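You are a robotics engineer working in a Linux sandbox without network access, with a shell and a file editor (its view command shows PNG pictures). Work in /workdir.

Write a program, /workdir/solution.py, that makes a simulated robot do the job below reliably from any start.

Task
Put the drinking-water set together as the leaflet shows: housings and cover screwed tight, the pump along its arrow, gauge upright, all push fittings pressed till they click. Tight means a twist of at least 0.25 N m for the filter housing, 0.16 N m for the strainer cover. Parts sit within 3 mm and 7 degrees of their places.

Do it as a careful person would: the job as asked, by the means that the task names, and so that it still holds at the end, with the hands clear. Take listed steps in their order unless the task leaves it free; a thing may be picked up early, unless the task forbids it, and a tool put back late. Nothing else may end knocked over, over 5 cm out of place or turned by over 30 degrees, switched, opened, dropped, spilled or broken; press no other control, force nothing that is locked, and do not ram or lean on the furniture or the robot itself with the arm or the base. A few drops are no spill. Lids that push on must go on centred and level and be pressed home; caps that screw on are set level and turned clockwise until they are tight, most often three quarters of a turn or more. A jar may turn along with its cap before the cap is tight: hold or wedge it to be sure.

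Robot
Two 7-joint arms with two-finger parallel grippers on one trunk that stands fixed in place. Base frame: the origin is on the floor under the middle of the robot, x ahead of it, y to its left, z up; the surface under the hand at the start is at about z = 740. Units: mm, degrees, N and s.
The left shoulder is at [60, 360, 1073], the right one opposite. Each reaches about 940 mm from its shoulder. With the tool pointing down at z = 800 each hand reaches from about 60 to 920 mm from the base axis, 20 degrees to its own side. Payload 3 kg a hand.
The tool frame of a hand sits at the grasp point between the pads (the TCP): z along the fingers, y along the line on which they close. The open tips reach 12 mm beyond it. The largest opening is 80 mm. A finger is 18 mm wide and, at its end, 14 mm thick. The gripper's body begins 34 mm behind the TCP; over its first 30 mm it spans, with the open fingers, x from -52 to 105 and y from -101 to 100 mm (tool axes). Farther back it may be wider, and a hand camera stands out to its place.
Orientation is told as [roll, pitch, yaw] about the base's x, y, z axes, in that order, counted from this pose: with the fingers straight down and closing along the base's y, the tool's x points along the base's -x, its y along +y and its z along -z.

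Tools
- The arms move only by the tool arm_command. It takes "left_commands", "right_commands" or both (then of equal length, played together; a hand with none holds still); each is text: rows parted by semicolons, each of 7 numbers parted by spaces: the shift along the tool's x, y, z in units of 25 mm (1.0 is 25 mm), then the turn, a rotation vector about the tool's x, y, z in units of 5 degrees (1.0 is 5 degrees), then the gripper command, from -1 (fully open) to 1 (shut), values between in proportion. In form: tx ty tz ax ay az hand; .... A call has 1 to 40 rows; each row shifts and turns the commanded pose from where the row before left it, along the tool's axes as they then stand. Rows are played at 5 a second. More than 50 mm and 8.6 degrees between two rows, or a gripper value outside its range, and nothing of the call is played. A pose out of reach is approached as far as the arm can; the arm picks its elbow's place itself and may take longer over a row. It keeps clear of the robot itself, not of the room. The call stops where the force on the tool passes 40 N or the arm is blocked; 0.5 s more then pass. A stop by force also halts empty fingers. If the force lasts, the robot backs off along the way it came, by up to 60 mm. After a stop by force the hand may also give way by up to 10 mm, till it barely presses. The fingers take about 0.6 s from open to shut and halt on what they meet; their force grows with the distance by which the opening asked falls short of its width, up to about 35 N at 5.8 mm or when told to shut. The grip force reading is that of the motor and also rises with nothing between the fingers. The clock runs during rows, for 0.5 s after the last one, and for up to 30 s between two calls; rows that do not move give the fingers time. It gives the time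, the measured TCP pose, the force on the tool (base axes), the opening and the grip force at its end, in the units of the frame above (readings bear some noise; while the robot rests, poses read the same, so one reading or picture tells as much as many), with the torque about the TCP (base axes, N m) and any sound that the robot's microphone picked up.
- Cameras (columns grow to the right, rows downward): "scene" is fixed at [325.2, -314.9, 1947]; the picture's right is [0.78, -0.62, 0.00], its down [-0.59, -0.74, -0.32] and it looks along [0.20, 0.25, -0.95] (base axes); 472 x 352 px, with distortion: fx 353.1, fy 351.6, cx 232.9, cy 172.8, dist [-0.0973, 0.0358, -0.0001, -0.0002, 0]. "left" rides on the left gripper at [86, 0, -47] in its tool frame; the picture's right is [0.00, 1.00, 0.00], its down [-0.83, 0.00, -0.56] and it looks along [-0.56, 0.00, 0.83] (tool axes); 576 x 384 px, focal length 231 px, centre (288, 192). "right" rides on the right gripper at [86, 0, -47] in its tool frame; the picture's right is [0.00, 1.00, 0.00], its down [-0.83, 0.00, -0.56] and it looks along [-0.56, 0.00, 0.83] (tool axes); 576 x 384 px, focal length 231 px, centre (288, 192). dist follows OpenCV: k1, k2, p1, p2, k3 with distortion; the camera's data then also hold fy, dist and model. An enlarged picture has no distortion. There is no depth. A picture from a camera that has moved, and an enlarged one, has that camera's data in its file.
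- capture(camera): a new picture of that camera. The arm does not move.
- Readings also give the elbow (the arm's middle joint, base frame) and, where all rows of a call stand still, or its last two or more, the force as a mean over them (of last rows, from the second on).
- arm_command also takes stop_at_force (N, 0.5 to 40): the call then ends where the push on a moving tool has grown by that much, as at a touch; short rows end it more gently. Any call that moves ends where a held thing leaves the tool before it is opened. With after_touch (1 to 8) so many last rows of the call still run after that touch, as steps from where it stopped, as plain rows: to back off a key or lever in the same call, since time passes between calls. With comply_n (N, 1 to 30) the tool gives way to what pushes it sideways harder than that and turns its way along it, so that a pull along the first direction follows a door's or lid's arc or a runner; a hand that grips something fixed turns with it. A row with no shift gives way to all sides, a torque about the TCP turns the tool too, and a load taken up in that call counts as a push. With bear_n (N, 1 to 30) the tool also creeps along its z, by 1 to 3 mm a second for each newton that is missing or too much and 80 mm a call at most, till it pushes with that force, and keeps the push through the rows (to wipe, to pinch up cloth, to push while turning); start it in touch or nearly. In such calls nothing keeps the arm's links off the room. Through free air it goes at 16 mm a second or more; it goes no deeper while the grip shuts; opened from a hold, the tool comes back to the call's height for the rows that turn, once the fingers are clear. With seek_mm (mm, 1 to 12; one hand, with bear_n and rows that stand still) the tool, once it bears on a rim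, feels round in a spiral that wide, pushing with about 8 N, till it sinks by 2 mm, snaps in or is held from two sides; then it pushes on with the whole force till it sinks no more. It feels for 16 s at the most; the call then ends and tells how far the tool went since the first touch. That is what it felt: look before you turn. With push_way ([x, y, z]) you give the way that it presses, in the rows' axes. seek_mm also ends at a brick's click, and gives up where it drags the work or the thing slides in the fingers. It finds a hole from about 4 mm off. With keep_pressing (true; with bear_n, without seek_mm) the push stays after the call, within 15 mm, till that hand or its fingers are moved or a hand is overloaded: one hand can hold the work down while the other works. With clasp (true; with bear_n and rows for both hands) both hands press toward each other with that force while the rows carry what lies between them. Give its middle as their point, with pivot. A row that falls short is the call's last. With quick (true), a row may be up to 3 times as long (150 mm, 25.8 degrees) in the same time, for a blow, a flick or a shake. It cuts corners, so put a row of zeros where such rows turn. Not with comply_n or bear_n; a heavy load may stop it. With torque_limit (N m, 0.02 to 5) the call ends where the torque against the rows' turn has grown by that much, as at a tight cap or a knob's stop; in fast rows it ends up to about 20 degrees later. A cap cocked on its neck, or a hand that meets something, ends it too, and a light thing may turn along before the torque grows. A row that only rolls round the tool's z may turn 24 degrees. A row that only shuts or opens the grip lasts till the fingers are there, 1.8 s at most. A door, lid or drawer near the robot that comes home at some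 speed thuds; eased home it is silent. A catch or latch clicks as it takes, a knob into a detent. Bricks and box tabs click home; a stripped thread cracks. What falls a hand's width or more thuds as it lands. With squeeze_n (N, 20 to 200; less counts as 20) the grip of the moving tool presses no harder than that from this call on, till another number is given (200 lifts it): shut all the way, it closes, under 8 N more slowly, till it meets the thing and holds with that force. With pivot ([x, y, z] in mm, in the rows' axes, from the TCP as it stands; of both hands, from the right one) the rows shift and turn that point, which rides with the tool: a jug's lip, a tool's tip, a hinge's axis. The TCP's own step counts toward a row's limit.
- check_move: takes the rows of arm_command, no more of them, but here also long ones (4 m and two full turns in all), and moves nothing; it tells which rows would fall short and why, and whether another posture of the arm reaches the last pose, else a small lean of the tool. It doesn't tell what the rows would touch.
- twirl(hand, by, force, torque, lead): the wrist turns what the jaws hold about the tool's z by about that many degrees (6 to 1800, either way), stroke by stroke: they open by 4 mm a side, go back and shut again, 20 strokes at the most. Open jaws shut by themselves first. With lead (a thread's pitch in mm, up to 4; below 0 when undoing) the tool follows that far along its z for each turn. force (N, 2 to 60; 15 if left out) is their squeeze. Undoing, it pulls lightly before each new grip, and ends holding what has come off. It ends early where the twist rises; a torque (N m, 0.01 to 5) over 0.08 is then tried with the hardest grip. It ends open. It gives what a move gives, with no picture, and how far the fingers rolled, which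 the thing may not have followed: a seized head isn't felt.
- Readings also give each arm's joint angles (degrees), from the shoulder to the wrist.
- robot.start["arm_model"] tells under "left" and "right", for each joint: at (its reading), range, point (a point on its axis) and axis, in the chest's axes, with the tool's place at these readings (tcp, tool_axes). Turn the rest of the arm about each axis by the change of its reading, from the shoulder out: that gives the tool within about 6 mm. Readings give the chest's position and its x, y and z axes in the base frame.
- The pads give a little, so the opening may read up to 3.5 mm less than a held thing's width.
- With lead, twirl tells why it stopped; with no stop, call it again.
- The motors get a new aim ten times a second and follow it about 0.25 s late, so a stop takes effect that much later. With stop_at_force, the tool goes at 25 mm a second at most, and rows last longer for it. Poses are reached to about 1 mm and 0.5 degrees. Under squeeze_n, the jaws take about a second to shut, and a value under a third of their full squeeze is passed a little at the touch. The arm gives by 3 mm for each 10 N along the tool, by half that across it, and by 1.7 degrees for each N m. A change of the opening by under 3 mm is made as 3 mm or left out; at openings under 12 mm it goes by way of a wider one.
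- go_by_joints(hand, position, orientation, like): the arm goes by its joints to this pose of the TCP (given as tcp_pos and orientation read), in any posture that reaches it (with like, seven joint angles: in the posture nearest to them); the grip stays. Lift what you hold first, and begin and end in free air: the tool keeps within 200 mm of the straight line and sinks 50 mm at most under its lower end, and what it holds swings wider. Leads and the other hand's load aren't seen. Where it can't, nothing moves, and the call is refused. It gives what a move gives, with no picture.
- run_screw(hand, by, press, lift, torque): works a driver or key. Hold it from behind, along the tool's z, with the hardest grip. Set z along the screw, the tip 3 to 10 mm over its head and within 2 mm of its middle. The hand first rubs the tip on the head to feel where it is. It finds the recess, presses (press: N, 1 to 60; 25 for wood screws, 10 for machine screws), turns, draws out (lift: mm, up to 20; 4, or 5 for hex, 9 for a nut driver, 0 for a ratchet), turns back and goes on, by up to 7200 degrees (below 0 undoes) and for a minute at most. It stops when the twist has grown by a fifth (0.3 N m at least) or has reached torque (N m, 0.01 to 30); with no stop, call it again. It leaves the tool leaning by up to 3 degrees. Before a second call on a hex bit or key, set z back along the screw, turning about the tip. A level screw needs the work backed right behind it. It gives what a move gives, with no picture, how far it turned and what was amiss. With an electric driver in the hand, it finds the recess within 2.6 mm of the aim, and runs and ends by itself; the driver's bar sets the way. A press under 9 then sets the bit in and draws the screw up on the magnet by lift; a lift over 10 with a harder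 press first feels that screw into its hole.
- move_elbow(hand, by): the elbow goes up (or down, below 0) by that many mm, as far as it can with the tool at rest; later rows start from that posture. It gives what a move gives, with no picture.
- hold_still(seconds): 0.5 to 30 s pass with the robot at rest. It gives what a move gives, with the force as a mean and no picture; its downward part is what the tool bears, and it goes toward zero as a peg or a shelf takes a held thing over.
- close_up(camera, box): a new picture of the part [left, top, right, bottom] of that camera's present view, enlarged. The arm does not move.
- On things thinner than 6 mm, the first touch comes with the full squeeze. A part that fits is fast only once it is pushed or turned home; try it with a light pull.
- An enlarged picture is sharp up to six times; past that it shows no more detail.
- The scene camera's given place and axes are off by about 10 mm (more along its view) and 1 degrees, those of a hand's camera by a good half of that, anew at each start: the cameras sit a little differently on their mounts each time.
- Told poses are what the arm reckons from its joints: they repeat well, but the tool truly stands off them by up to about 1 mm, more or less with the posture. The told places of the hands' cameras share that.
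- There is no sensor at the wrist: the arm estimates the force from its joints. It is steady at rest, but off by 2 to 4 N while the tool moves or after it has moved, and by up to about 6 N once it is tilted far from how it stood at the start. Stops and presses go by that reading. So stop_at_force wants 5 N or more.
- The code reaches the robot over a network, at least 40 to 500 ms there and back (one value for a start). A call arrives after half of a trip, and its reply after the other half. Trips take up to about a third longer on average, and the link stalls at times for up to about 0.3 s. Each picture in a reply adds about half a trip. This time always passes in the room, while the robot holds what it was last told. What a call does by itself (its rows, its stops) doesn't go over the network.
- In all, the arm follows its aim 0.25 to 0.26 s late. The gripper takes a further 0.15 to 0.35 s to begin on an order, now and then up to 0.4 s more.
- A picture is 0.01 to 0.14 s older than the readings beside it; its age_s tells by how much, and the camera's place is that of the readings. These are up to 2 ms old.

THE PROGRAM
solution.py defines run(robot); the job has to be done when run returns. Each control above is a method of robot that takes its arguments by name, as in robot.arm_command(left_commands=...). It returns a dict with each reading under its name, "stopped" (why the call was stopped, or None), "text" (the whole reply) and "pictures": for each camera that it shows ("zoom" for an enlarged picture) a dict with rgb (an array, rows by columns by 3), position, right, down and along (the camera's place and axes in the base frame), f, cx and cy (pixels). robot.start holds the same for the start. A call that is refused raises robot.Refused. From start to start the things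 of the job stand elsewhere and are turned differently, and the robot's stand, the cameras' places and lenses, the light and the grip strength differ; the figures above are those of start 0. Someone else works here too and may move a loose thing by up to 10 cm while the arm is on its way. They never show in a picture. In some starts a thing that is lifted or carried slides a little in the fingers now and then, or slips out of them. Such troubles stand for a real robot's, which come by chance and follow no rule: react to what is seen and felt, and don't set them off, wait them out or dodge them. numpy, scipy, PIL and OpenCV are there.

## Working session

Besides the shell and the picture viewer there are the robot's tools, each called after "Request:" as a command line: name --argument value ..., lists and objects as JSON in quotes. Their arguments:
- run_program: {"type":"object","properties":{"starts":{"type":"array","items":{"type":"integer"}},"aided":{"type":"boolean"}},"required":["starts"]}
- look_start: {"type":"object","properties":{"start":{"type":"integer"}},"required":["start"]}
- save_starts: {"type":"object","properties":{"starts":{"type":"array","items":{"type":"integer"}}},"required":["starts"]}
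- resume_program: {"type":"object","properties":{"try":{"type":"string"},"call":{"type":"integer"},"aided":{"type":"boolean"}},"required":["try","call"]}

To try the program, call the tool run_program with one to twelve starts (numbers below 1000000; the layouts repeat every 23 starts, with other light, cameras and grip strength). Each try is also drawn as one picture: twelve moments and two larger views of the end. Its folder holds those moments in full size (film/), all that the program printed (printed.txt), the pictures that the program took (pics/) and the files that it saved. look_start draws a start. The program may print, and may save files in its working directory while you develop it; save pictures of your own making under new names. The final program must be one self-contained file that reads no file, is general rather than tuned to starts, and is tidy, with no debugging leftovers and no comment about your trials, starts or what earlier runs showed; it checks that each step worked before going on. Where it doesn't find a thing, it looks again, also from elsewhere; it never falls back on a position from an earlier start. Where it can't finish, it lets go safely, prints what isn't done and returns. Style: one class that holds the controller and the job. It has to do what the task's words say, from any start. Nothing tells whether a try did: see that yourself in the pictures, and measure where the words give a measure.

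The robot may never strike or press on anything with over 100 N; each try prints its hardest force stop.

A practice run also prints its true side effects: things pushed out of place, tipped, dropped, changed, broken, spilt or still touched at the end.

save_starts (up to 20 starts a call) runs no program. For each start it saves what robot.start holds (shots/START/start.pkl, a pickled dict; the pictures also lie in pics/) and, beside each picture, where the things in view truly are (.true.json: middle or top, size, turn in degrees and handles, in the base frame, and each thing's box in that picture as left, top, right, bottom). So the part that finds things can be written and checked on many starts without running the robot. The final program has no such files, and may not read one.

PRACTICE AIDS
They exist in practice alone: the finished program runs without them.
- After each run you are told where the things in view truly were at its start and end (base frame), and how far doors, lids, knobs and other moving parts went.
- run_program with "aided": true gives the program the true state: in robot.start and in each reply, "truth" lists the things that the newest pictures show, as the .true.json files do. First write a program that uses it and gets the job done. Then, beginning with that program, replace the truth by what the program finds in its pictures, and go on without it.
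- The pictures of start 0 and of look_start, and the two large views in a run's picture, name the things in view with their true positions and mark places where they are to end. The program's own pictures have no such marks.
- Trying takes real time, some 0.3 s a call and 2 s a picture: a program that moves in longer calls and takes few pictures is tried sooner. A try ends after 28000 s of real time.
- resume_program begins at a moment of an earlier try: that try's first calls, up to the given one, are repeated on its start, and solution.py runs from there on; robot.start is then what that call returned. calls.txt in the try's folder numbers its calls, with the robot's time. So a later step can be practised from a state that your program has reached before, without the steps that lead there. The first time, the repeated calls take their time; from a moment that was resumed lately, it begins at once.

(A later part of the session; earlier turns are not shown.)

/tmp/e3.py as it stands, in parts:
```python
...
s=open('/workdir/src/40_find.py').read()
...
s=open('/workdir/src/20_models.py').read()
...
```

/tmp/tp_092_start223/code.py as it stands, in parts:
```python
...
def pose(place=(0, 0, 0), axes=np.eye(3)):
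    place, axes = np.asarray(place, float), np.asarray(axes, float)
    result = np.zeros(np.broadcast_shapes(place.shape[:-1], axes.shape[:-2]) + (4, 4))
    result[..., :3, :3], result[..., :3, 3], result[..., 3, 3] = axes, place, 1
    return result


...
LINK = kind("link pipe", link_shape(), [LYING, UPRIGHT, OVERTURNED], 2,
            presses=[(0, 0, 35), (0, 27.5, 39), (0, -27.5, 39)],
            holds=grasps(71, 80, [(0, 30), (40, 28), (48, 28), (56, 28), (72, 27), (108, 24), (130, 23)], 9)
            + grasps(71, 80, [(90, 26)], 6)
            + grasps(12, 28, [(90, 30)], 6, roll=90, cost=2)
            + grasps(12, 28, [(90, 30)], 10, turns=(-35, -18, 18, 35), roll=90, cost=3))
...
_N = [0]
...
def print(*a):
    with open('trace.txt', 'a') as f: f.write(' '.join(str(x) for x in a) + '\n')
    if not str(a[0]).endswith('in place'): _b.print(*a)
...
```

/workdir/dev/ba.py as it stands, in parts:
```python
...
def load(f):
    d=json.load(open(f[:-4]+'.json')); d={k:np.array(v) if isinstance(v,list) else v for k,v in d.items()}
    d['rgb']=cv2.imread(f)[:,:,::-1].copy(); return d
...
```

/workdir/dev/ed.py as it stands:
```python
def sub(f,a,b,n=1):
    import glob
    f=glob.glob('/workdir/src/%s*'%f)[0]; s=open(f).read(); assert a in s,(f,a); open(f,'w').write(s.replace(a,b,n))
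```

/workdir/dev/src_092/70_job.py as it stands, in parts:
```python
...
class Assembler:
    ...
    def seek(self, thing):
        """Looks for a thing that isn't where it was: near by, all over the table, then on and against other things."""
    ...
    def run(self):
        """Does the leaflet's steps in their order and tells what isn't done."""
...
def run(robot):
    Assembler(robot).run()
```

```bash
cd /workdir; sed -n 470,817p src/70_job.py
```

```text
    def check_hold(self):
        """Corrects how the held thing sits in the fingers; gives the view, or None if the thing is gone."""
        thing, tool, in_hand = self.held.thing, self.tool(), inverse(self.held.grip)
        sort, thing.frame = thing.sort, tool @ in_hand
        if self.is_empty():
            return None
        view = self.zoom(middle_of(thing) - 12.5 * Z, 1.15 * sort.shape.reach + 20.5, thing)
        squash = np.diag([1, self.held.width / (2 * sort.solids[0].half[0]) if sort is RING else 1, 1, 1])
        fit = fit_held(view, sort, tool, in_hand @ squash, thing.lead)
        if sort is RING and fit.score < 0.4:
            return None
        if fit.score > sort.plain:
            thing.frame = fit.frame @ inverse(squash)
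            self.held.grip = inverse(thing.frame) @ tool
        return view

    def replan_held(self, leg, lay):
        """Plans the rest of a carry anew, for the thing as it now sits in the fingers."""
        sort = leg.thing.sort
        holds = [altered(leg.hold, frame=self.held.grip)] + sort.holds
        starting = np.where(np.arange(2 * len(holds)) == len(holds) * HANDS.index(self.hand), 0, np.inf)
        new = plan_leg(self.others(leg.thing), sort, holds, starting, self.goal_of(leg.step), lay)
        if new is None:
            raise RuntimeError(f"the {sort.name} sits badly in the fingers")
        leg.hold, leg.last, leg.target = new.hold, new.last, new.target

    def bring(self, leg):
        """Carries a thing to its place or to a spot on the table; tells whether it is at its place."""
        thing, step, misses = leg.thing, leg.step, 0
        if not self.take(leg):
            return False
        for _ in range(8):
            hover = step.entry + 8 - step.release if leg.last else 20
            self.go(shifted(leg.target @ self.held.grip, hover * Z))
            view = self.check_hold()
            if view is None:
                raise RuntimeError(f"the {thing.sort.name} has slipped out")
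            if not is_near(leg.hold.frame, self.held.grip, 5, 5):
                self.replan_held(leg, lay=not leg.last)
                continue
            target = self.seat_error(view, step, thing) @ leg.target if leg.last else leg.target
            put = self.slip_on if leg.last and thing.sort is RING else self.lower
            short = put(target @ self.held.grip, hover, feel=misses > 0)
            if self.is_empty():
                raise RuntimeError(f"the {thing.sort.name} has slipped out")
            if short < 3 or not leg.last:
                thing.frame = target
                self.let_go(leg.hold.release)
                return leg.last
            self.line(shifted(target @ self.held.grip, hover * Z), 8)
            misses += 1
            self.reconsider(leg, misses, short)
        raise RuntimeError(f"the {thing.sort.name} can't be put down")

    def reconsider(self, leg, misses, short):
        """Sends a held thing back to the table once it has stopped short of its place too often."""
        thing = leg.thing
        if misses == 2 and thing.sort.shape.clear and short > 30:
            print(f"the {thing.sort.name} seems to be upside down")
            self.held.grip, thing.lead = thing.sort.twin @ self.held.grip, 0.2
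            self.replan_held(leg, lay=True)
        elif misses == 3:
            thing.doubts[leg.mode] += 6
            self.replan_held(leg, lay=True)

    def lower(self, tool, hover, feel=False):
        """Sets the held thing straight down, with feel feeling round for the way in; gives how far it fell short."""
        self.settle(shifted(tool, hover * Z))
        if hover > 40 and not self.line(shifted(tool, 14 * Z), 4, stop_at_force=8):
            self.settle(shifted(tool, 14 * Z))
        for attempt in range(2):
            if attempt and feel:
                self.bear_down(8, rows=2, seek_mm=4)
            self.line(shifted(self.tool(), (tool[2, 3] - 3 - self.tool()[2, 3]) * Z), 2, stop_at_force=7)
            if self.tool()[2, 3] < tool[2, 3] + 3:
                break
        return self.tool()[2, 3] - tool[2, 3]

    def slip_on(self, tool, hover, feel):
        """Lets a ring grow nearly round just over its head and guides it on; gives how far it fell short."""
        short = self.lower(shifted(tool, 11 * Z), hover - 11, feel)
        if short < 3:
            self.jaws(RING_EASED)
            self.line(shifted(tool, -3 * Z), 2, stop_at_force=7)
        return short

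    def let_go(self, opening):
        """Opens the jaws and leaves. Beside a cup they first sink a little, which strips it off a clinging pad."""
        thing, tool, self.held = self.held.thing, self.tool(), None
        self.jaws(opening)
        if thing.sort.shape.clear:
            room = headroom(height_maps(self.others())[:1], hand_points(tool[None], opening)).item()
            self.line(shifted(tool, -np.clip(room - 2, 2, 8) * Z), 3, stop_at_force=9)
        self.line(backed_off(tool), 12)
        self.line(shifted(self.tool(), 25 * Z))

    def set_down(self, shunned=()):
        """Puts the held thing on the table as it is, away from the shunned places."""
        thing, axes = self.held.thing, (self.tool() @ inverse(self.held.grip))[:3, :3]
        opening = min(80.0, float(self.held.width) + (38 if thing.sort is RING else 16))
        tools = lay_poses(height_maps(self.others(thing)), altered(thing.sort, rests=[axes], spins=1)) @ self.held.grip
        tools = shifted(tools, max(0, TABLE + 2 - hand_points(tools[:1], opening)[..., 2].min()) * Z)
        extras = self.own_hand() + sum(9 * ramp(norm(tools[:, :2, 3] - place), 200, 100) for place in shunned)
        self.lower(tools[self.go_to_best(tools, opening, self.others(thing), extras, above=45)], 45)
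        thing.frame = self.tool() @ inverse(self.held.grip)
        self.let_go(opening)

    # ------------------------------------------------------------ making fast

    def tuck(self, thing, step):
        """Strokes a ring that hangs on its head down, a fingertip on its high side; tells whether it lies flat."""
        seat, yaws = thing.frame, np.arange(0, 360, 15)
        tools, tried = self.goal_of(step, step.seat) @ pose(17.5 * Z, about(2, yaws) @ DOWN), np.zeros(len(yaws))
        for attempt in range(12):
            view = self.zoom(seat[:3, 3], 50, thing)
            flat, hanging = fit_part([view], RING, seat, (1.5, 1.5, 1.5, 1, 1, 0.1)), fit_hanging(view, seat)
            if flat.score > max(0.38, hanging.score) and is_near(seat, flat.frame, 3, 4):
                return True
            if hanging.score < 0.38 and attempt > 2:
                break
            high = unit(-hanging.frame[:3, 2] * (1, 1, 0))
            extras = tried + 6 * np.abs(tools[:, :3, 0] @ high)
            number = self.go_to_best(tools, 47.0, self.others(thing), extras, above=35)
            tried[number] += 2
            inward = np.clip(26.5 - ((carry(hanging.frame, RING.shape.hull) - seat[:3, 3]) @ high).max(), 1, 12)
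            tool = pose(seat[:3, 3] + 17.5 * Z - inward * high, tools[number, :3, :3])
            self.settle(shifted(tool, 22 * Z))
            if self.line(shifted(tool, -2 * Z), 2, stop_at_force=9) and self.tool()[2, 3] > tool[2, 3] + 4:
                strokes = np.repeat([0, 0.7, 0, -0.7], [2, round((inward + 1.8) / 0.7), 3, 4])
                self.play(np.outer(strokes / 25, [*(high @ tool[:3, :3]), 0, 0, 0]), bear_n=16)
            self.line(shifted(self.tool(), 4 * Z))
            self.jaws(54.0)
            self.line(shifted(tool, 50 * Z), 10)
        return False

    def screw(self, thing, step):
        """Turns a cup down till it is tight, coming anew if the hand is thrown off; tells whether it is tight."""
        hold, yaws, turned = thing.sort.holds[0], np.arange(0, 360, 10), 0.0
        tools, opening = self.goal_of(step) @ pose(axes=about(2, yaws)) @ hold.frame, hold.width + 18.0
        lowest = shifted(tools, (step.seat - step.release) * Z)
        free = headroom(height_maps(self.others(thing), filled=thing)[:1], hand_points(lowest, opening))[0] > 0
        arcs = np.array([np.abs(wrap(yaws[~free] - yaw)).min(initial=110) - 10 for yaw in yaws])
        seventh = np.array([posture(hand, lowest).joints[:, 6] for hand in HANDS])
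        arcs = np.minimum(arcs, np.minimum(seventh - LIMITS[0, 6], LIMITS[1, 6] - seventh) - 35)
        extras = np.where(arcs >= 20, -arcs / 15, np.inf)
        for _ in range(5):
            number = self.go_to_best(lowest, opening, self.others(thing), extras, above=55)
            extras[:, number] += 1
            arc = arcs[HANDS.index(self.hand), number]
            view = self.zoom(carry(self.plates[self.hand], (*step.at, 20)), 110, thing)
            top = self.seat_error(view, step, thing) @ tools[number] @ pose(axes=turn(-arc * Z))
            turned, tight = self.wind(thing, step, top, 2 * arc, turned)
            self.ease_out(55)
            if tight and turned > 0.8 * step.turns:
                return True
        return False

    def wind(self, thing, step, top, stroke, turned):
        """Comes down round a cup and turns it stroke by stroke; gives its whole turn and whether it is tight."""
        def start():
            return shifted(top, -THREAD_PITCH * min(turned, step.turns) / 360 * Z)

        opening = self.openings[self.hand]
        self.line(shifted(start(), 40 * Z))
        self.line(start(), 5, stop_at_force=9)
        while turned < 2 * step.turns and is_near(start(), self.tool(), 4, 3):
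            self.settle(start())
            self.call("twirl", hand=self.hand, by=float(stroke), force=15, torque=step.torque, lead=THREAD_PITCH)
            rolled, tight = self.now.get("fingers rolled", 0), "torque asked" in str(self.now["stopped"])
            turned, self.openings[self.hand] = turned + rolled, float(self.read("grip_width"))
            caught = norm((self.tool() - top)[:2, 3]) > 3.5 and not self.recentre(thing, top, opening - 6)
            if self.openings[self.hand] < opening - 5 and not caught:
                self.jaws(opening)
            if caught or tight or rolled < 3:
                return turned, tight
            self.play(np.tile([0, 0, 0, 0, 0, -rolled / 50], (10, 1)))
            self.line(start())
        return turned, False

    def recentre(self, thing, top, opening):
        """Brings the hand back to a cup's middle, rocking it while a pad clings; tells whether it got there."""
        self.jaws(opening)
        tilted = self.tool() @ pose(axes=about(1, np.array([-12, 12])))
        side = (-1, 1)[headroom(height_maps(self.others(thing))[:1], hand_points(tilted, opening)).argmax()]
        for angle in (0, 9, 14, 20):
            if angle and self.play(np.outer([side] * angle + [-side] * angle, [0, 0, 0, 0, 0.2, 0])):
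                break
            way = (top - self.tool())[:3, 3] * (1, 1, 0)
            if self.read("force") @ unit(way) > -8:
                self.line(shifted(self.tool(), way), 3, stop_at_force=15)
            if norm((self.tool() - top)[:2, 3]) < 3.5:
                return True
        return False

    def press(self, thing, step):
        """Presses a fitting home with the shut fingertips; tells whether it clicked."""
        leans = [np.eye(3)] + [turn(tilt * axis) for tilt in (6, 12, 20) for axis in (X, -X, Y, -Y)]
        axes = np.array([turn(yaw * Z) @ DOWN @ lean for yaw in range(0, 360, 15) for lean in leans])
        tilts, steady = angle_between(axes[:, :, 2], -Z), True
        for point in thing.sort.presses * 2:
            if self.clicks or not steady:
                break
            top = carry(self.goal_of(step, step.seat), point)
            tools = pose(top - 12.3 * axes[:, :, 2], axes)
            clear = headroom(height_maps([thing])[:1], hand_points(shifted(tools, 9 * Z), 0))[0] > 0
            tool = tools[self.go_to_best(tools, 0.0, self.others(thing), np.where(clear, tilts / 6, np.inf), above=20)]
            steady = self.push_home(self.seat_error(self.zoom(top - 25 * Z, 70, thing), step, thing) @ tool)
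            if not steady:
                self.jaws(24.0)
            self.ease_out(25)
        return self.clicks > 0

    def push_home(self, tool):
        """Pushes ever harder till there is a click; tells whether the fingertips met the part and stayed on it."""
        self.settle(shifted(tool, 15 * Z))
        steady = self.line(shifted(tool, -8 * Z), 2, stop_at_force=6)
        for force in (16, 24, 30):
            if steady and not self.clicks:
                steady = not self.bear_down(force, rows=8) and self.read("grip_width") < 0.5
        return steady

    # ------------------------------------------------------------ the job

    def carry_out(self, move):
        """Makes a move; tells whether the thing is now at its place, or has fallen there as far as can be seen."""
        thing, start = move.thing, middle_of(move.thing)
        try:
            return move.act(move)
        except RuntimeError as mishap:
            print(mishap)
        self.recover(move)
        thing.stuck = thing.stuck + 1 if norm(middle_of(thing) - start) < 20 else 0
        if thing.stuck > 1:
            thing.failed.append(move.tool)
        if move.last and self.is_over(thing, move.step, 20 if thing.lost else 5):
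            thing.frame = move.target
            return True
        return False

    def recover(self, move):
        """Frees the hand after a mishap and looks for the thing; after a bump, also for the loose things near by."""
        place, bumped = self.tool()[:2, 3], "force" in str(self.now["stopped"])
        self.play(np.zeros((3, 6)))
        if self.held and self.check_hold():
            move.thing.doubts[move.mode] += 4
            self.set_down([place] * bumped)
        self.held = None
        self.seek(move.thing)
        for other in self.others(move.thing):
            if bumped and other.loose and norm(middle_of(other)[:2] - place) < 200:
                self.seek(other)

    def clear_the_back(self):
        """Brings forward the parts that the growing set would shut in."""
        fixed, loose = ([thing for thing in self.others() if thing.loose == wanted] for wanted in (False, True))
        for thing in sorted(loose, key=lambda thing: -thing.sort.shape.reach):
            step = last_step(thing.sort)
            later = fixed + self.built_before(step)
            for _ in range(7):
                if thing.lost or pick_cost(later, thing) < min(pick_cost(fixed, thing), 20) + 1.5:
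                    break
                move = self.next_move([thing], step, lay=True)
                if move is None:
                    break
                self.carry_out(move)

    def fetch(self, step):
        """Makes the next move toward a step; gives the part if it is then at its place.

        A ring that has fallen round a head stays there.
        """
        things = [thing for thing in self.things if thing.sort.name == step.sort.name and thing.loose]
        if step.sort is RING:
            for thing in things:
                if self.is_over(thing, step, 5):
                    thing.frame = self.goal_of(step)
                    return thing
            heads = [other for other in STEPS if other.sort is RING]
            things = [thing for thing in things if not any(self.is_over(thing, head, 5) for head in heads)]
        for sought in [None] + things:
            if sought:
                self.seek(sought)
            move = self.next_move([thing for thing in things if not thing.lost], step)
            if move:
                return move.thing if self.carry_out(move) else None
        raise RuntimeError(f"there is no way to fetch the {step.sort.name}")

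    def fasten(self, thing, step):
        """Makes a part fast that was let go at its place; tells whether it is, or gives None to have it taken again."""
        thing.sort = step.sort
        seat = thing.frame = shifted(thing.frame, (step.landing - step.release) * Z)
        if step.finish in (None, "press"):
            seen = self.measure(thing, (1.5, 1.5, 1.5, 1, 1, 2))
            if not is_near(seat, thing.frame, 4, 5) or (not seen and self.has_strayed(thing, step)):
                return None
        if step.finish is None:
            return not thing.lost
        if getattr(self, step.finish)(thing, step):
            return True
        return None if not thing.lost and self.has_strayed(thing, step) else False

    def has_strayed(self, thing, step):
        """Looks for a part and tells whether it is found away from its place."""
        self.seek(thing)
        return not (thing.lost or self.is_over(thing, step, 5))

    def mount(self, step):
        """Does one step of the leaflet; tells whether it is sure to be done."""
        for _ in range(14):
            self.clicks = 0
            thing = self.fetch(step)
            done = thing and self.fasten(thing, step)
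            if done is not None:
                thing.frame, thing.loose, thing.lost = self.goal_of(step, step.seat), False, False
                return done
        raise RuntimeError(f"the {step.sort.name} can't be brought to its place")

    def withdraw(self):
        """Sets down what the hand still holds and takes the hand away."""
        try:
            self.ease_out(25)
            if self.held:
                self.set_down()
            self.go(PARKS[self.hand])
        except (RuntimeError, self.robot.Refused) as trouble:
            print(f"the hand stays where it is: {trouble}")

    def run(self):
        """Does the leaflet's steps in their order and tells what isn't done."""
        undone = list(STEPS)
        try:
            self.survey()
            self.clear_the_back()
            for step in STEPS:
                if self.mount(step):
                    undone = [other for other in undone if other is not step]
                    print(f"{step.sort.name}: in place")
                else:
                    print(f"{step.sort.name}: put on, but not seen or felt to be home")
        except (RuntimeError, self.robot.Refused) as trouble:
            print(f"stopped: {trouble}")
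        self.withdraw()
        print("not done: " + ", ".join(step.sort.name for step in undone) if undone else "the set is together")


def run(robot):
    Assembler(robot).run()
```

```bash
cd /workdir; cat dev/mk.py; ls runs | tail -30; ls runs/092_start222 /tmp/tp_092_start222 | head -60; sed -n '/^7[0-9][0-9]/p' /tmp/tp_092_start222/trace.txt | head -60; tail -30 /tmp/tp_092_start222/trace.txt | cut -c1-220
```

```text
"""mk.py [rundir call] [--until N] : builds a traced solution.py (optionally resuming from a saved state)"""
import sys,glob,pickle,re,os,py_compile
a=sys.argv[1:]; until=99
if '--until' in a: i=a.index('--until'); until=int(a[i+1]); del a[i:i+2]
res=''; exp=''
if '--exp' in a: i=a.index('--exp'); exp=open(a[i+1]).read(); del a[i:i+2]
if a:
    d=glob.glob('/workdir/runs/%s*'%a[0])[0]; st=pickle.load(open(glob.glob(d+'/**/state%04d.pkl'%int(a[1]),recursive=True)[0],'rb')); st['calls']=int(a[1])
    st['first']=sum(1 for n,f,l,loose in st['things'] if not loose)-4
    for h in ('mounts','plates'): st[h]={k:v.tolist() for k,v in st[h].items()}
    res=pickle.dumps(st,protocol=2) and None
    import numpy as np
    for h in ('mounts','plates'): st[h]={k:np.array(v) for k,v in st[h].items()}
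    res=pickle.dumps(st).hex()
src=''.join(open(f).read() for f in sorted(glob.glob('/workdir/src/*.py')))
open('/workdir/solution.py','w').write(src+open('/workdir/dev/trace.py').read()+'RESUME=%r\nUNTIL=%d\n'%(res,until)+exp)
py_compile.compile('/workdir/solution.py',doraise=True)
086_start206
086_start207
087_start196
088_start196
089_start196
090_start44
091_start208
091_start209
091_start210
091_start211
091_start212
091_start213
091_start214
091_start215
091_start216
091_start217
091_start218
091_start219
092_start220
092_start221
092_start222
092_start223
092_start224
092_start225
092_start226
092_start227
092_start228
092_start229
092_start230
092_start231
/tmp/tp_092_start222:
code.py
f018_1.jpg
f018_2.jpg
f018_3.jpg
f018_4.jpg
f018_5.jpg
f018_6.jpg
f018_7.jpg
f018_8.jpg
f019_10.jpg
f019_11.jpg
f019_12.jpg
f019_13.jpg
f019_14.jpg
f019_15.jpg
f019_16.jpg
f019_17.jpg
f019_18.jpg
f019_19.jpg
f019_20.jpg
f019_21.jpg
f019_22.jpg
f019_23.jpg
f019_24.jpg
f019_9.jpg
f020_25.jpg
f021_26.jpg
f021_27.jpg
f021_28.jpg
f021_29.jpg
f021_30.jpg
f022_31.jpg
f023_32.jpg
f024_33.jpg
f025_34.jpg
f025_35.jpg
f025_36.jpg
f025_37.jpg
f025_38.jpg
f026_39.jpg
f027_40.jpg
f028_41.jpg
f028_42.jpg
f028_43.jpg
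f028_44.jpg
f028_45.jpg
f029_46.jpg
f030_47.jpg
f031_48.jpg
f031_49.jpg
f031_50.jpg
f031_51.jpg
f031_52.jpg
f031_53.jpg
f031_54.jpg
f031_55.jpg
f031_56.jpg
f031_57.jpg
f032_58.jpg
        match link pipe None
        match link pipe 0.15 0.14 False [ 943.9 -651.1  779. ] ax[   0.   -0. -100.] yaw-91
        > look_round t=1577 c=790 [ 943.9 -651.1  779. ]
        match link pipe None
        match link pipe 0.13 0.12 False [ 422.2 -649.4  779.1] ax[  -0.   -0. -100.] yaw-92
        > look_round t=1609 c=809 [ 422.2 -649.4  779.1]
        match link pipe None
        > look_round t=1619 c=814 [728.6 -10.9 740. ]
        match link pipe 0.44 0.22 False [769.4 152.7 756.9] ax[-3. 97. 23.] yaw76
        match link pipe 0.59 0.21 False [793.  185.1 797.8] ax[ 14. -33. -93.] yaw-176
        match link pipe 0.38 0.32 True [673.5 136.5 823. ] ax[-14. -14. -98.] yaw-171
        > look_round t=1633 c=820 [793.  185.1 797.8]
        match link pipe 0.29 0.18 False [782.7 -19.9 759.7] ax[-11.  -8.  99.] yaw-137
        match link pipe 0.41 0.24 False [657.1  77.3 767.6] ax[56. 11. 82.] yaw-168
        match link pipe 0.41 0.24 False [687.6  35.5 785.3] ax[ 9. 22. 97.] yaw-172
      < seek True [728.6 -10.9 803.3] ax[ -4.  27. -96.] yaw-71
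    < take False [728.6 -10.9 803.3] ax[ -4.  27. -96.] yaw-71 w 79.9
  < pluck [728.6 -10.9 803.3] ax[ -4.  27. -96.] yaw-71
  > seek t=1676 c=825 link pipe
looking for the link pipe
    > look_round t=1676 c=825 [728.6 -10.9 740. ]
    match link pipe None
    match link pipe 0.12 0.14 False [ 929.3 -636.   780.3] ax[   0.    0. -100.] yaw-89
    > look_round t=1740 c=844 [ 929.3 -636.   780.3]
    match link pipe None
    match link pipe 0.11 0.12 False [ 673.2 -635.4  779.8] ax[   0.    0. -100.] yaw-89
    > look_round t=1776 c=863 [ 673.2 -635.4  779.8]
    match link pipe None
    > look_round t=1789 c=868 [728.6 -10.9 740. ]
    match link pipe 0.46 0.22 False [797.2 203.  747. ] ax[-14.  21.  97.] yaw-175
```

```bash
cd /workdir; grep -n "slipped" /tmp/tp_092_start222/trace.txt; n=$(grep -n "link pipe has slipped" /tmp/tp_092_start222/trace.txt | head -1 | cut -d: -f1); sed -n "$((n-12)),$((n+50))p" /tmp/tp_092_start222/trace.txt | cut -c1-200; ls /tmp/tp_092_start222/*.pkl; cat dev/trace.py | head -120
```

```text
/tmp/tp_092_start222/state0037.pkl
/tmp/tp_092_start222/state0062.pkl
/tmp/tp_092_start222/state0105.pkl
/tmp/tp_092_start222/state0132.pkl
/tmp/tp_092_start222/state0158.pkl
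/tmp/tp_092_start222/state0180.pkl
/tmp/tp_092_start222/state0205.pkl
/tmp/tp_092_start222/state0225.pkl
/tmp/tp_092_start222/state0297.pkl
/tmp/tp_092_start222/state0368.pkl
/tmp/tp_092_start222/state0450.pkl
/tmp/tp_092_start222/state0475.pkl
/tmp/tp_092_start222/state0572.pkl
/tmp/tp_092_start222/state0622.pkl
/tmp/tp_092_start222/state0657.pkl


# ---------------- dev tracing
import time as _time, pickle as _pickle, traceback as _tb
np.set_printoptions(precision=1, suppress=True, linewidth=220)
_D = [0]
_N = [0]
_PIC = [0]
def _f(fr):
    if fr is None: return 'None'
    return '%s ax%s yaw%.0f' % (fr[:3, 3], np.round(fr[:3, 2] * 100), heading(fr[:3, 0]))
def _desc(t): return '%d%s%s' % (round(angle_between(t[:3, 2], -Z)), '' if abs(t[2, 0]) < .05 else 'h' if t[2, 0] > 0 else 'l', 'r' if abs(t[2, 1]) > .1 else '')
import builtins as _b
_LOG = []
def _p(*a):
    with open('trace.txt', 'a') as f: f.write('  ' * _D[0] + ' '.join(str(x) for x in a) + '\n')
def print(*a):
    with open('trace.txt', 'a') as f: f.write(' '.join(str(x) for x in a) + '\n')
    if not str(a[0]).endswith('in place'): _b.print(*a)
def _wrap(name, before=None, after=None):
    old = getattr(Assembler, name)
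    def new(s, *a, **k):
        if before: _p('>', name, 't=%.0f c=%d' % (s.now['time'], _N[0]), before(s, *a, **k))
        _D[0] += 1
        try: r = old(s, *a, **k)
        finally: _D[0] -= 1
        if after: _p('<', name, after(s, r, *a, **k))
        return r
    setattr(Assembler, name, new)
_oldcall = Assembler.call
def _call(s, control, **k):
    _N[0] += 1
    try: r = _oldcall(s, control, **k)
    except s.robot.Refused as e:
        _p('REFUSED', control, e); raise
    o = {a: b for a, b in k.items() if not a.endswith('commands') and a not in ('position', 'orientation', 'like', 'hand')}
    if r or s.now.get('heard') or control == 'twirl' or 'bear_n' in o or 'squeeze_n' in o:
        _p('.', control, o, 'c=%d t=%.1f' % (_N[0], s.now['time']), 'tcp', s.read('tcp_pos'), 'F', s.read('force'), 'w', s.read('grip_width'), 'heard', s.now.get('heard'), 'rolled', s.now.get('fingers rolled'), 'STOP', r and r.split(': ')[-1][:48])
    return r
Assembler.call = _call
_oldview = Assembler.view_of
def _view(s, p):
    _N[0] += 1; _PIC[0] += 1
    return _oldview(s, p)
Assembler.view_of = _view
_LOUD = [0]
_oldfit = fit_pose
_FITS = []
def fit_pose(views, model, frame, spread, **k):
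    r = _oldfit(views, model, frame, spread, **k)
    if _LOUD[0]:
        _p('fit pic%d' % _PIC[0], 'plate' if model is PLATE else '', 'score %.2f' % r.score, r.values)
        v = views[0]
        im = np.clip(v.rgb[:, :, ::-1], 0, 255).astype('u1').copy()
        for q in seen_edges(v, model, r.frame).spots: cv2.circle(im, tuple((q * 8).round().astype(int).tolist()), 5, (0, 255, 255), -1, cv2.LINE_AA, 3)
        _FITS.append(1); cv2.imwrite('f%03d_%d.jpg' % (_PIC[0], len(_FITS)), im, [1, 80])
    return r
def _loud(name):
    old = getattr(Assembler, name)
    def new(s, *a, **k):
        _LOUD[0] += 1
        try: return old(s, *a, **k)
        finally: _LOUD[0] -= 1
    setattr(Assembler, name, new)
for _n in ('measure', 'seat_error', 'check_hold', 'tuck'): _loud(_n)
def _state(s):
    return dict(mounts=s.mounts, plates=s.plates, bench=s.bench, hand=s.hand, openings=s.openings, things=[(t.sort.name, t.frame, t.lost, t.loose) for t in s.things])
def _save(s, *a, **k):
    _pickle.dump(_state(s), open('state%04d.pkl' % _N[0], 'wb')); return ''
_wrap('survey', lambda s: '', lambda s, r: _save(s) + str({h: (s.mounts[h][:3, 3], turn_of(s.mounts[h][:3, :3]), _f(s.plates[h])) for h in SIDES}) + ''.join('\n    %s %s' % (t.sort.name, _f(t.frame)) for t in s.things))
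_wrap('mount', lambda s, st: _save(s) + '%d %s' % (st.number, st.sort.name), lambda s, r, st: r)
_wrap('bring', lambda s, l: '%s %s %s>%s mode %d cost %.1f last %s from %s to %s' % (l.thing.sort.name, l.hand, _desc(l.tool), _desc(l.target @ l.hold.frame), l.mode, l.cost, l.last, _f(l.thing.frame), _f(l.target)), lambda s, r, l: r)
_wrap('shove', lambda s, p: '%s %s %s open %d by %s' % (p.thing.sort.name, p.hand, _desc(p.tool), p.opening, (p.target - p.thing.frame)[:3, 3]), lambda s, r, p: _f(p.thing.frame))
_wrap('take', None, lambda s, r, l: '%s %s w %s' % (r, _f(l.thing.frame), s.read('grip_width')))
_wrap('seek', lambda s, t: t.sort.name, lambda s, r, t: '%s %s' % (t.lost, _f(t.frame)))
_wrap('lower', None, lambda s, r, tool, *a, **k: '%s off %s F %s' % (r < 3, (s.tool() - tool)[:3, 3], s.read('force')))
_wrap('tuck', lambda s, *a: '', lambda s, r, *a: r)
_wrap('fasten', None, lambda s, r, t, st: '%s %s' % (r, carry(inverse(s.plates[s.hand] @ pose((*st.at, st.seat))), t.frame[:3, 3])))
_wrap('replan_held', lambda s, l, lay: 'grip off %s %s' % ((s.held.grip - l.hold.frame)[:3, 3], turn_of(l.hold.frame[:3, :3].T @ s.held.grip[:3, :3])), lambda s, r, l, lay: l.last)
_wrap('screw', lambda s, *a: '', lambda s, r, *a: r)
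_wrap('press', lambda s, *a: '', lambda s, r, *a: r)
_wrap('set_down', lambda s, *a: '')
_wrap('pluck', lambda s, m: '%s %s %s w %.0f open %.0f at %s y %s' % (m.thing.sort.name, m.hand, _desc(m.tool), m.hold.width, m.hold.opening, m.hold.frame[:3, 3], m.hold.frame[:3, 1]), lambda s, r, m: _f(m.thing.frame))
_wrap('look_round', lambda s, p, *a: p)
_oldhang = fit_hanging
def fit_hanging(v, seat):
    l, _LOUD[0] = _LOUD[0], 0
    r = _oldhang(v, seat); _LOUD[0] = l
    _p('hanging %.2f high at %.0f' % (r.score, heading(-r.frame[:3, 2]))); return r
_oldmatch = match
def match(views, sort, *a):
    h = _oldmatch(views, sort, *a)
    _p('match', sort.name, h and '%.2f %.2f %s %s' % (h.share, h.score, h.sure, _f(h.frame)))
    return h
_oldcal = calibrate
def calibrate(v, p):
    r = _oldcal(v, p); _p('calibrate', len(v), r and r.mount[:3, 3]); return r
_KINDS = {k.name: k for k in [BASE, LEAFLET] + SEARCH_ORDER}
def run(robot):
    s = Assembler(robot)
    try:
        if RESUME:
            st = _pickle.loads(bytes.fromhex(RESUME))
            def survey():
                s.mounts, s.plates, s.bench, s.hand, s.openings, s.floor = st['mounts'], st['plates'], st['bench'], st['hand'], st['openings'], TABLE
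                for name, fr, lost, loose in st['things']:
                    s.note(_KINDS[name], fr); s.things[-1].lost, s.things[-1].loose = lost, loose
            s.survey = survey
            _N[0] = st['calls']
            if st['first']: s.clear_the_back = lambda: None
        else: st = dict(first=0)
        old = s.mount
        s.mount = lambda step: old(step) if st['first'] <= step.number < UNTIL else step.number == UNTIL and _save(s) or True
        if 'experiment' in globals(): s.survey(); experiment(s)
        else: s.run()
    except Exception:
        print(_tb.format_exc())
    finally:
        globals()['S'] = s
    print('cpu %.0f calls %d' % (_time.process_time(), _N[0]))sed: invalid option -- '1'
Usage: sed [OPTION]... {script-only-if-no-other-script} [input-file]...

  -n, --quiet, --silent
                 suppress automatic printing of pattern space
      --debug
                 annotate program execution
  -e script, --expression=script
                 add the script to the commands to be executed
  -f script-file, --file=script-file
                 add the contents of script-file to the commands to be executed
  --follow-symlinks
                 follow symlinks when processing in place
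  -i[SUFFIX], --in-place[=SUFFIX]
                 edit files in place (makes backup if SUFFIX supplied)
  -l N, --line-length=N
                 specify the desired line-wrap length for the 'l' command
  --posix
                 disable all GNU extensions.
  -E, -r, --regexp-extended
                 use extended regular expressions in the script
                 (for portability use POSIX -E).
  -s, --separate
                 consider files as separate rather than as a single,
                 continuous long stream.
      --sandbox
                 operate in sandbox mode (disable e/r/w commands).
  -u, --unbuffered
                 load minimal amounts of data from the input files and flush
                 the output buffers more often
  -z, --null-data
                 separate lines by NUL characters
      --help     display this help and exit
      --version  output version information and exit

If no -e, --expression, -f, or --file option is given, then the first
non-option argument is taken as the sed script to interpret.  All
remaining arguments are names of input files; if no input files are
specified, then the standard input is read.

GNU sed home page: <https://www.gnu.org/software/sed/>.
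General help using GNU software: <https://www.gnu.org/gethelp/>.
```

```bash
cd /workdir; n=$(grep -n "c=657" /tmp/tp_092_start222/trace.txt | head -1 | cut -d: -f1); sed -n "$n,$((n+70))p" /tmp/tp_092_start222/trace.txt | cut -c1-200; cat runs/092_start222/printed.txt
```

```text
> mount t=1301 c=657 13 link pipe
  > bring t=1301 c=657 link pipe right 0>0 mode 41 cost 8.3 last False from [ 724.  -184.9  750.9] ax[20. 98.  0.] yaw64 to [529.8 -16.9 748. ] ax[-50.  87.   0.] yaw120
      fit pic66  score 0.42 [-0.1  0.4 -0.   0.1 -0.1  0.2]
      > seek t=1309 c=662 link pipe
looking for the link pipe
        > look_round t=1309 c=662 [ 724.  -184.9  740. ]
        match link pipe 0.68 0.45 True [ 724.8 -185.6  750.1] ax[17. 98.  0.] yaw104
        match link pipe 0.66 0.51 True [ 724.8 -185.4  746.7] ax[17. 97. 15.] yaw-88
        match link pipe 0.48 0.36 True [660.    4.7 805.8] ax[-29. -24. -93.] yaw-178
        match link pipe 0.49 0.30 False [667.6 -15.3 822.1] ax[-29. -21. -93.] yaw-177
      < seek False [ 724.8 -185.6  750.1] ax[17. 98.  0.] yaw104
    < take False [ 724.8 -185.6  750.1] ax[17. 98.  0.] yaw104 w 79.6
  < bring False
  > bring t=1317 c=667 link pipe right 0>0 mode 41 cost 8.3 last False from [ 724.8 -185.6  750.1] ax[17. 98.  0.] yaw104 to [529.8 -16.9 748. ] ax[-50.  87.   0.] yaw120
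      fit pic69  score 0.42 [ 0.1  1.4  0.2  0.  -0.1 -1.2]
      . arm_command {'squeeze_n': 200} c=676 t=1360.5 tcp [ 728.8 -158.7  756.6] F [ 0.2 -0.3  0.3] w 69.7 heard None rolled None STOP None
    < take True [ 724.5 -184.1  750.3] ax[19. 98.  0.] yaw42 w 69.7
    fit pic70  score 0.41 [-1.2  0.6 -0.1 -0.1 -0.9  0.1]
    fit pic70  score 0.52 [ 0.3  0.3  0.1 -0.8 -8.7 -0.4]
    fit pic70  score 0.64 [ -4.4   0.4  -2.8  -1.3 -14.6  -0.9]
    fit pic70  score 0.34 [ 2.5  0.4 -0.4 -0.3  9.7 -0.2]
    fit pic70  score 0.64 [  5.3   0.1  -8.4  -1.3 -14.6  -0.9]
    fit pic70  score 0.52 [  7.1   0.1 -13.9  -0.7  -8.2  -0.3]
    fit pic70  score 0.34 [ 8.6  0.1 -7.7 -0.8  6.5 -1.3]
    fit pic70  score 0.49 [ -0.1   0.4  -0.    0.7 -17.9   1.6]
    fit pic70  score 0.64 [ 3.3  0.3 -0.7 -1.2 -2.7 -1. ]
    > replan_held t=1367 c=681 grip off [ 1.3 -0.3  2.7] [ 1.3 14.6  0.9]
the link pipe sits badly in the fingers
  fit pic71  score 0.63 [-0.1  0.1 -0.  -0.   0.1 -0. ]
  fit pic71  score 0.63 [-0.1  0.1 -0.  -0.1  0.1 -0.1]
  fit pic71  score 0.63 [-8.1  0.1 -0.  -0.1  0.1 -0.1]
  fit pic71  score 0.63 [ 7.9  0.  -0.  -0.1  0.1 -0.1]
  fit pic71  score 0.63 [-0.1  0.1 -8.  -0.1  0.1 -0.1]
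  fit pic71  score 0.63 [  4.8   0.  -15.   -0.1   0.1  -0.1]
  fit pic71  score 0.51 [10.   0.1 -7.3 -0.1  6.3 -0.8]
  fit pic71  score 0.63 [ -0.1   0.1  -0.   -0.  -11.9  -0.1]
  fit pic71  score 0.64 [-0.1  0.1 -0.1 -0.1 12.  -0.1]
  > set_down t=1371 c=683 
    < lower True off [-0.3  0.1 -0.4] F [-2.8 -2.5  5.8]
  > seek t=1390 c=697 link pipe
looking for the link pipe
    > look_round t=1390 c=697 [540.1 -98.8 740. ]
    match link pipe 0.65 0.60 True [ 540.4 -100.   748. ] ax[ -2. 100.  -0.] yaw-57
  < seek False [ 540.4 -100.   748. ] ax[ -2. 100.  -0.] yaw-57
  > bring t=1396 c=702 link pipe right 42h>48l mode 31 cost 3.4 last True from [ 540.4 -100.   748. ] ax[ -2. 100.  -0.] yaw-57 to [674.5  -5.4 804. ] ax[  0.   0. 100.] yaw-0
      fit pic74  score 0.65 [-0.6 -0.3  0.   0.   0.  -0. ]
      . arm_command {'squeeze_n': 200} c=711 t=1409.3 tcp [538.9 -72.6 757.1] F [-3.6 -0.7 -0.3] w 69.4 heard None rolled None STOP None
    < take True [ 539.9 -100.3  748. ] ax[ -2. 100.  -0.] yaw-58 w 69.4
    . arm_command {} c=716 t=1419.4 tcp [665.4  -5.8 911.6] F [ 2.3 -1.3  3.8] w 5.1 heard None rolled None STOP the held thing left the tool; the commanded pose
the arm was stopped: stopped in row 8 (right hand): the held thing left the tool; the commanded pose is now the measured one
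  > seek t=1421 c=717 link pipe
looking for the link pipe
    > look_round t=1421 c=717 [674.4  -5.7 740. ]
    match link pipe None
    match link pipe 0.12 0.12 False [ 858.8 -646.5  779. ] ax[  -0.    0. -100.] yaw-108
    > look_round t=1459 c=739 [ 858.8 -646.5  779. ]
    match link pipe None
    match link pipe None
    > look_round t=1494 c=759 [674.4  -5.7 740. ]
    match link pipe 0.38 0.24 False [714.   22.  770.6] ax[ 49. -87.  10.] yaw175
    match link pipe 0.44 0.35 True [728.6 -10.9 803.3] ax[ -4.  27. -96.] yaw-71
    match link pipe 0.42 0.16 False [804.1 -83.6 783.9] ax[-66.  67.  35.] yaw149
  < seek False [728.6 -10.9 803.3] ax[ -4.  27. -96.] yaw-71
  > pluck t=1506 c=765 link pipe left 6h w 10 open 29 at [-1.8 22.5 -4.5] y [ 1.   0.1 -0.2]
      fit pic96  score 0.39 [ 0.1  0.1 -1.2 -0.3  1.9  1.8]
      > seek t=1542 c=769 link pipe
looking for the link pipe
        > look_round t=1542 c=769 [728.6 -10.9 740. ]
        match link pipe None
        match link pipe 0.15 0.14 False [ 943.9 -651.1  779. ] ax[   0.   -0. -100.] yaw-91
        > look_round t=1577 c=790 [ 943.9 -651.1  779. ]
seal ring: in place
seal ring: in place
seal ring: in place
white cartridge: in place
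black cartridge: in place
orange cartridge: in place
filter housing: in place
filter housing: in place
filter housing: in place
strainer mesh: in place
strainer cover: in place
pump: in place
link pipe: in place
looking for the link pipe
the link pipe sits badly in the fingers
looking for the link pipe
the arm was stopped: stopped in row 8 (right hand): the held thing left the tool; the commanded pose is now the measured one
looking for the link pipe
looking for the link pipe
looking for the link pipe
stopped: there is no way to fetch the link pipe
not done: link pipe, blue hose tail, green hose tail, gauge
```

```bash
cd /workdir; cat dev/ed.py; python3 - <<'E'
import sys; sys.path.insert(0,'dev')
from ed import sub
sub('70', "strictness=0.6 if thing.faint else 1.4):", "strictness=0.6 if thing.faint else 1.0 if thing.askew else 1.4):")
E
grep -n "strictness=0.6" src/70_job.py
cp /tmp/tp_092_start222/state0657.pkl runs/092_start222/
cat > /tmp/x222.py <<'E'

def experiment(s):
    link = [t for t in s.things if t.sort is LINK and t.loose][0]
    link.frame = pose((674.4,-5.7,850))
    s.hand = 'right'; s.openings['right'] = 0.0; _N[0] = 717
    s.seek(link)
    s.survey = lambda: None
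    s.run()
E
python3 dev/mk.py 092_start222 657 --exp /tmp/x222.py; python3 - <<'E'
import pickle
st=pickle.load(open('/workdir/runs/092_start222/state0657.pkl','rb'))
print(st['hand'],st['openings'])
for n,f,l,lo in st['things']: print(n,None if f is None else f[:3,3].round(),l,lo)
E
```

```text
def sub(f,a,b,n=1):
    import glob
    f=glob.glob('/workdir/src/%s*'%f)[0]; s=open(f).read(); assert a in s,(f,a); open(f,'w').write(s.replace(a,b,n))
403:        if not self.measure(thing, spread, strictness=0.6 if thing.faint else 1.0 if thing.askew else 1.4):
right {'left': 59.2, 'right': 0.0}
base plate [720.  50. 763.] False False
leaflet [955.  60. 740.] False False
board [ 631. -288.  741.] False False
seal ring [762.  50. 763.] False False
seal ring [762. 138. 763.] False False
seal ring [761. -38. 763.] False False
rack [684. 476. 740.] False False
pump [675.  50. 764.] False False
black cartridge [762.  50. 784.] False False
orange cartridge [761. -38. 784.] False False
link pipe [675. 106. 800.] False False
link pipe [ 724. -185.  751.] False True
blue hose tail [829. -98. 749.] False True
green hose tail [ 401. -104.  749.] False True
gauge [ 758. -273.  741.] False True
white cartridge [762. 138. 784.] False False
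strainer mesh [675. 187. 778.] False False
filter housing [762.  50. 769.] False False
filter housing [762. 138. 769.] False False
filter housing [761. -38. 769.] False False
strainer cover [675. 187. 764.] False False
```

Request:
resume_program --try "092_start222" --call 717

```text
start 222: the program ran to its end; ended at 2334 s after 431 calls; force stops 0; side effects: none; picture: runs/093_start222/film.png
truly, at the start (base frame, mm): seal ring middle [597.0, 455.0, 750.0], turned -77.0 degrees; white cartridge middle [846.0, 254.0, 775.0], turned 23.0 degrees; seal ring middle [685.0, 475.0, 750.0], turned -77.0 degrees; black cartridge middle [473.0, 546.0, 775.0], turned -147.0 degrees; seal ring middle [773.0, 495.0, 750.0], turned -77.0 degrees; orange cartridge middle [639.0, 369.0, 775.0], turned -151.0 degrees; strainer mesh middle [848.0, 435.0, 757.0], turned -8.0 degrees; filter housing middle [517.0, -71.0, 768.0], turned -156.0 degrees; filter housing middle [837.0, -5.0, 768.0], turned -95.0 degrees; filter housing middle [881.0, 363.0, 768.0], turned -135.0 degrees; strainer cover middle [714.0, 314.0, 760.0], turned -26.0 degrees; water pump middle [665.0, -455.0, 765.0], turned -130.0 degrees; link pipe middle [814.0, -380.0, 748.0], turned -107.0 degrees; blue hose tail middle [819.0, -119.0, 749.0], turned -25.0 degrees; link pipe middle [729.0, -166.0, 749.0], turned 170.0 degrees; green hose tail middle [424.0, -111.0, 749.0], turned 74.0 degrees
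truly, at the end (base frame, mm): 
looking for the link pipe
looking for the link pipe
looking for the link pipe
the arm was stopped: stopped in row 3 (left hand): the held thing left the tool; the commanded pose is now the measured one
looking for the link pipe
looking for the link pipe
looking for the link pipe
looking for the link pipe
looking for the link pipe
looking for the link pipe
looking for the link pipe
looking for the link pipe
looking for the link pipe
looking for the link pipe
looking for the link pipe
looking for the link pipe
stopped: the link pipe can't be brought to its place
not done: link pipe, blue hose tail, green hose tail, gauge
cpu 418 calls 1148
```

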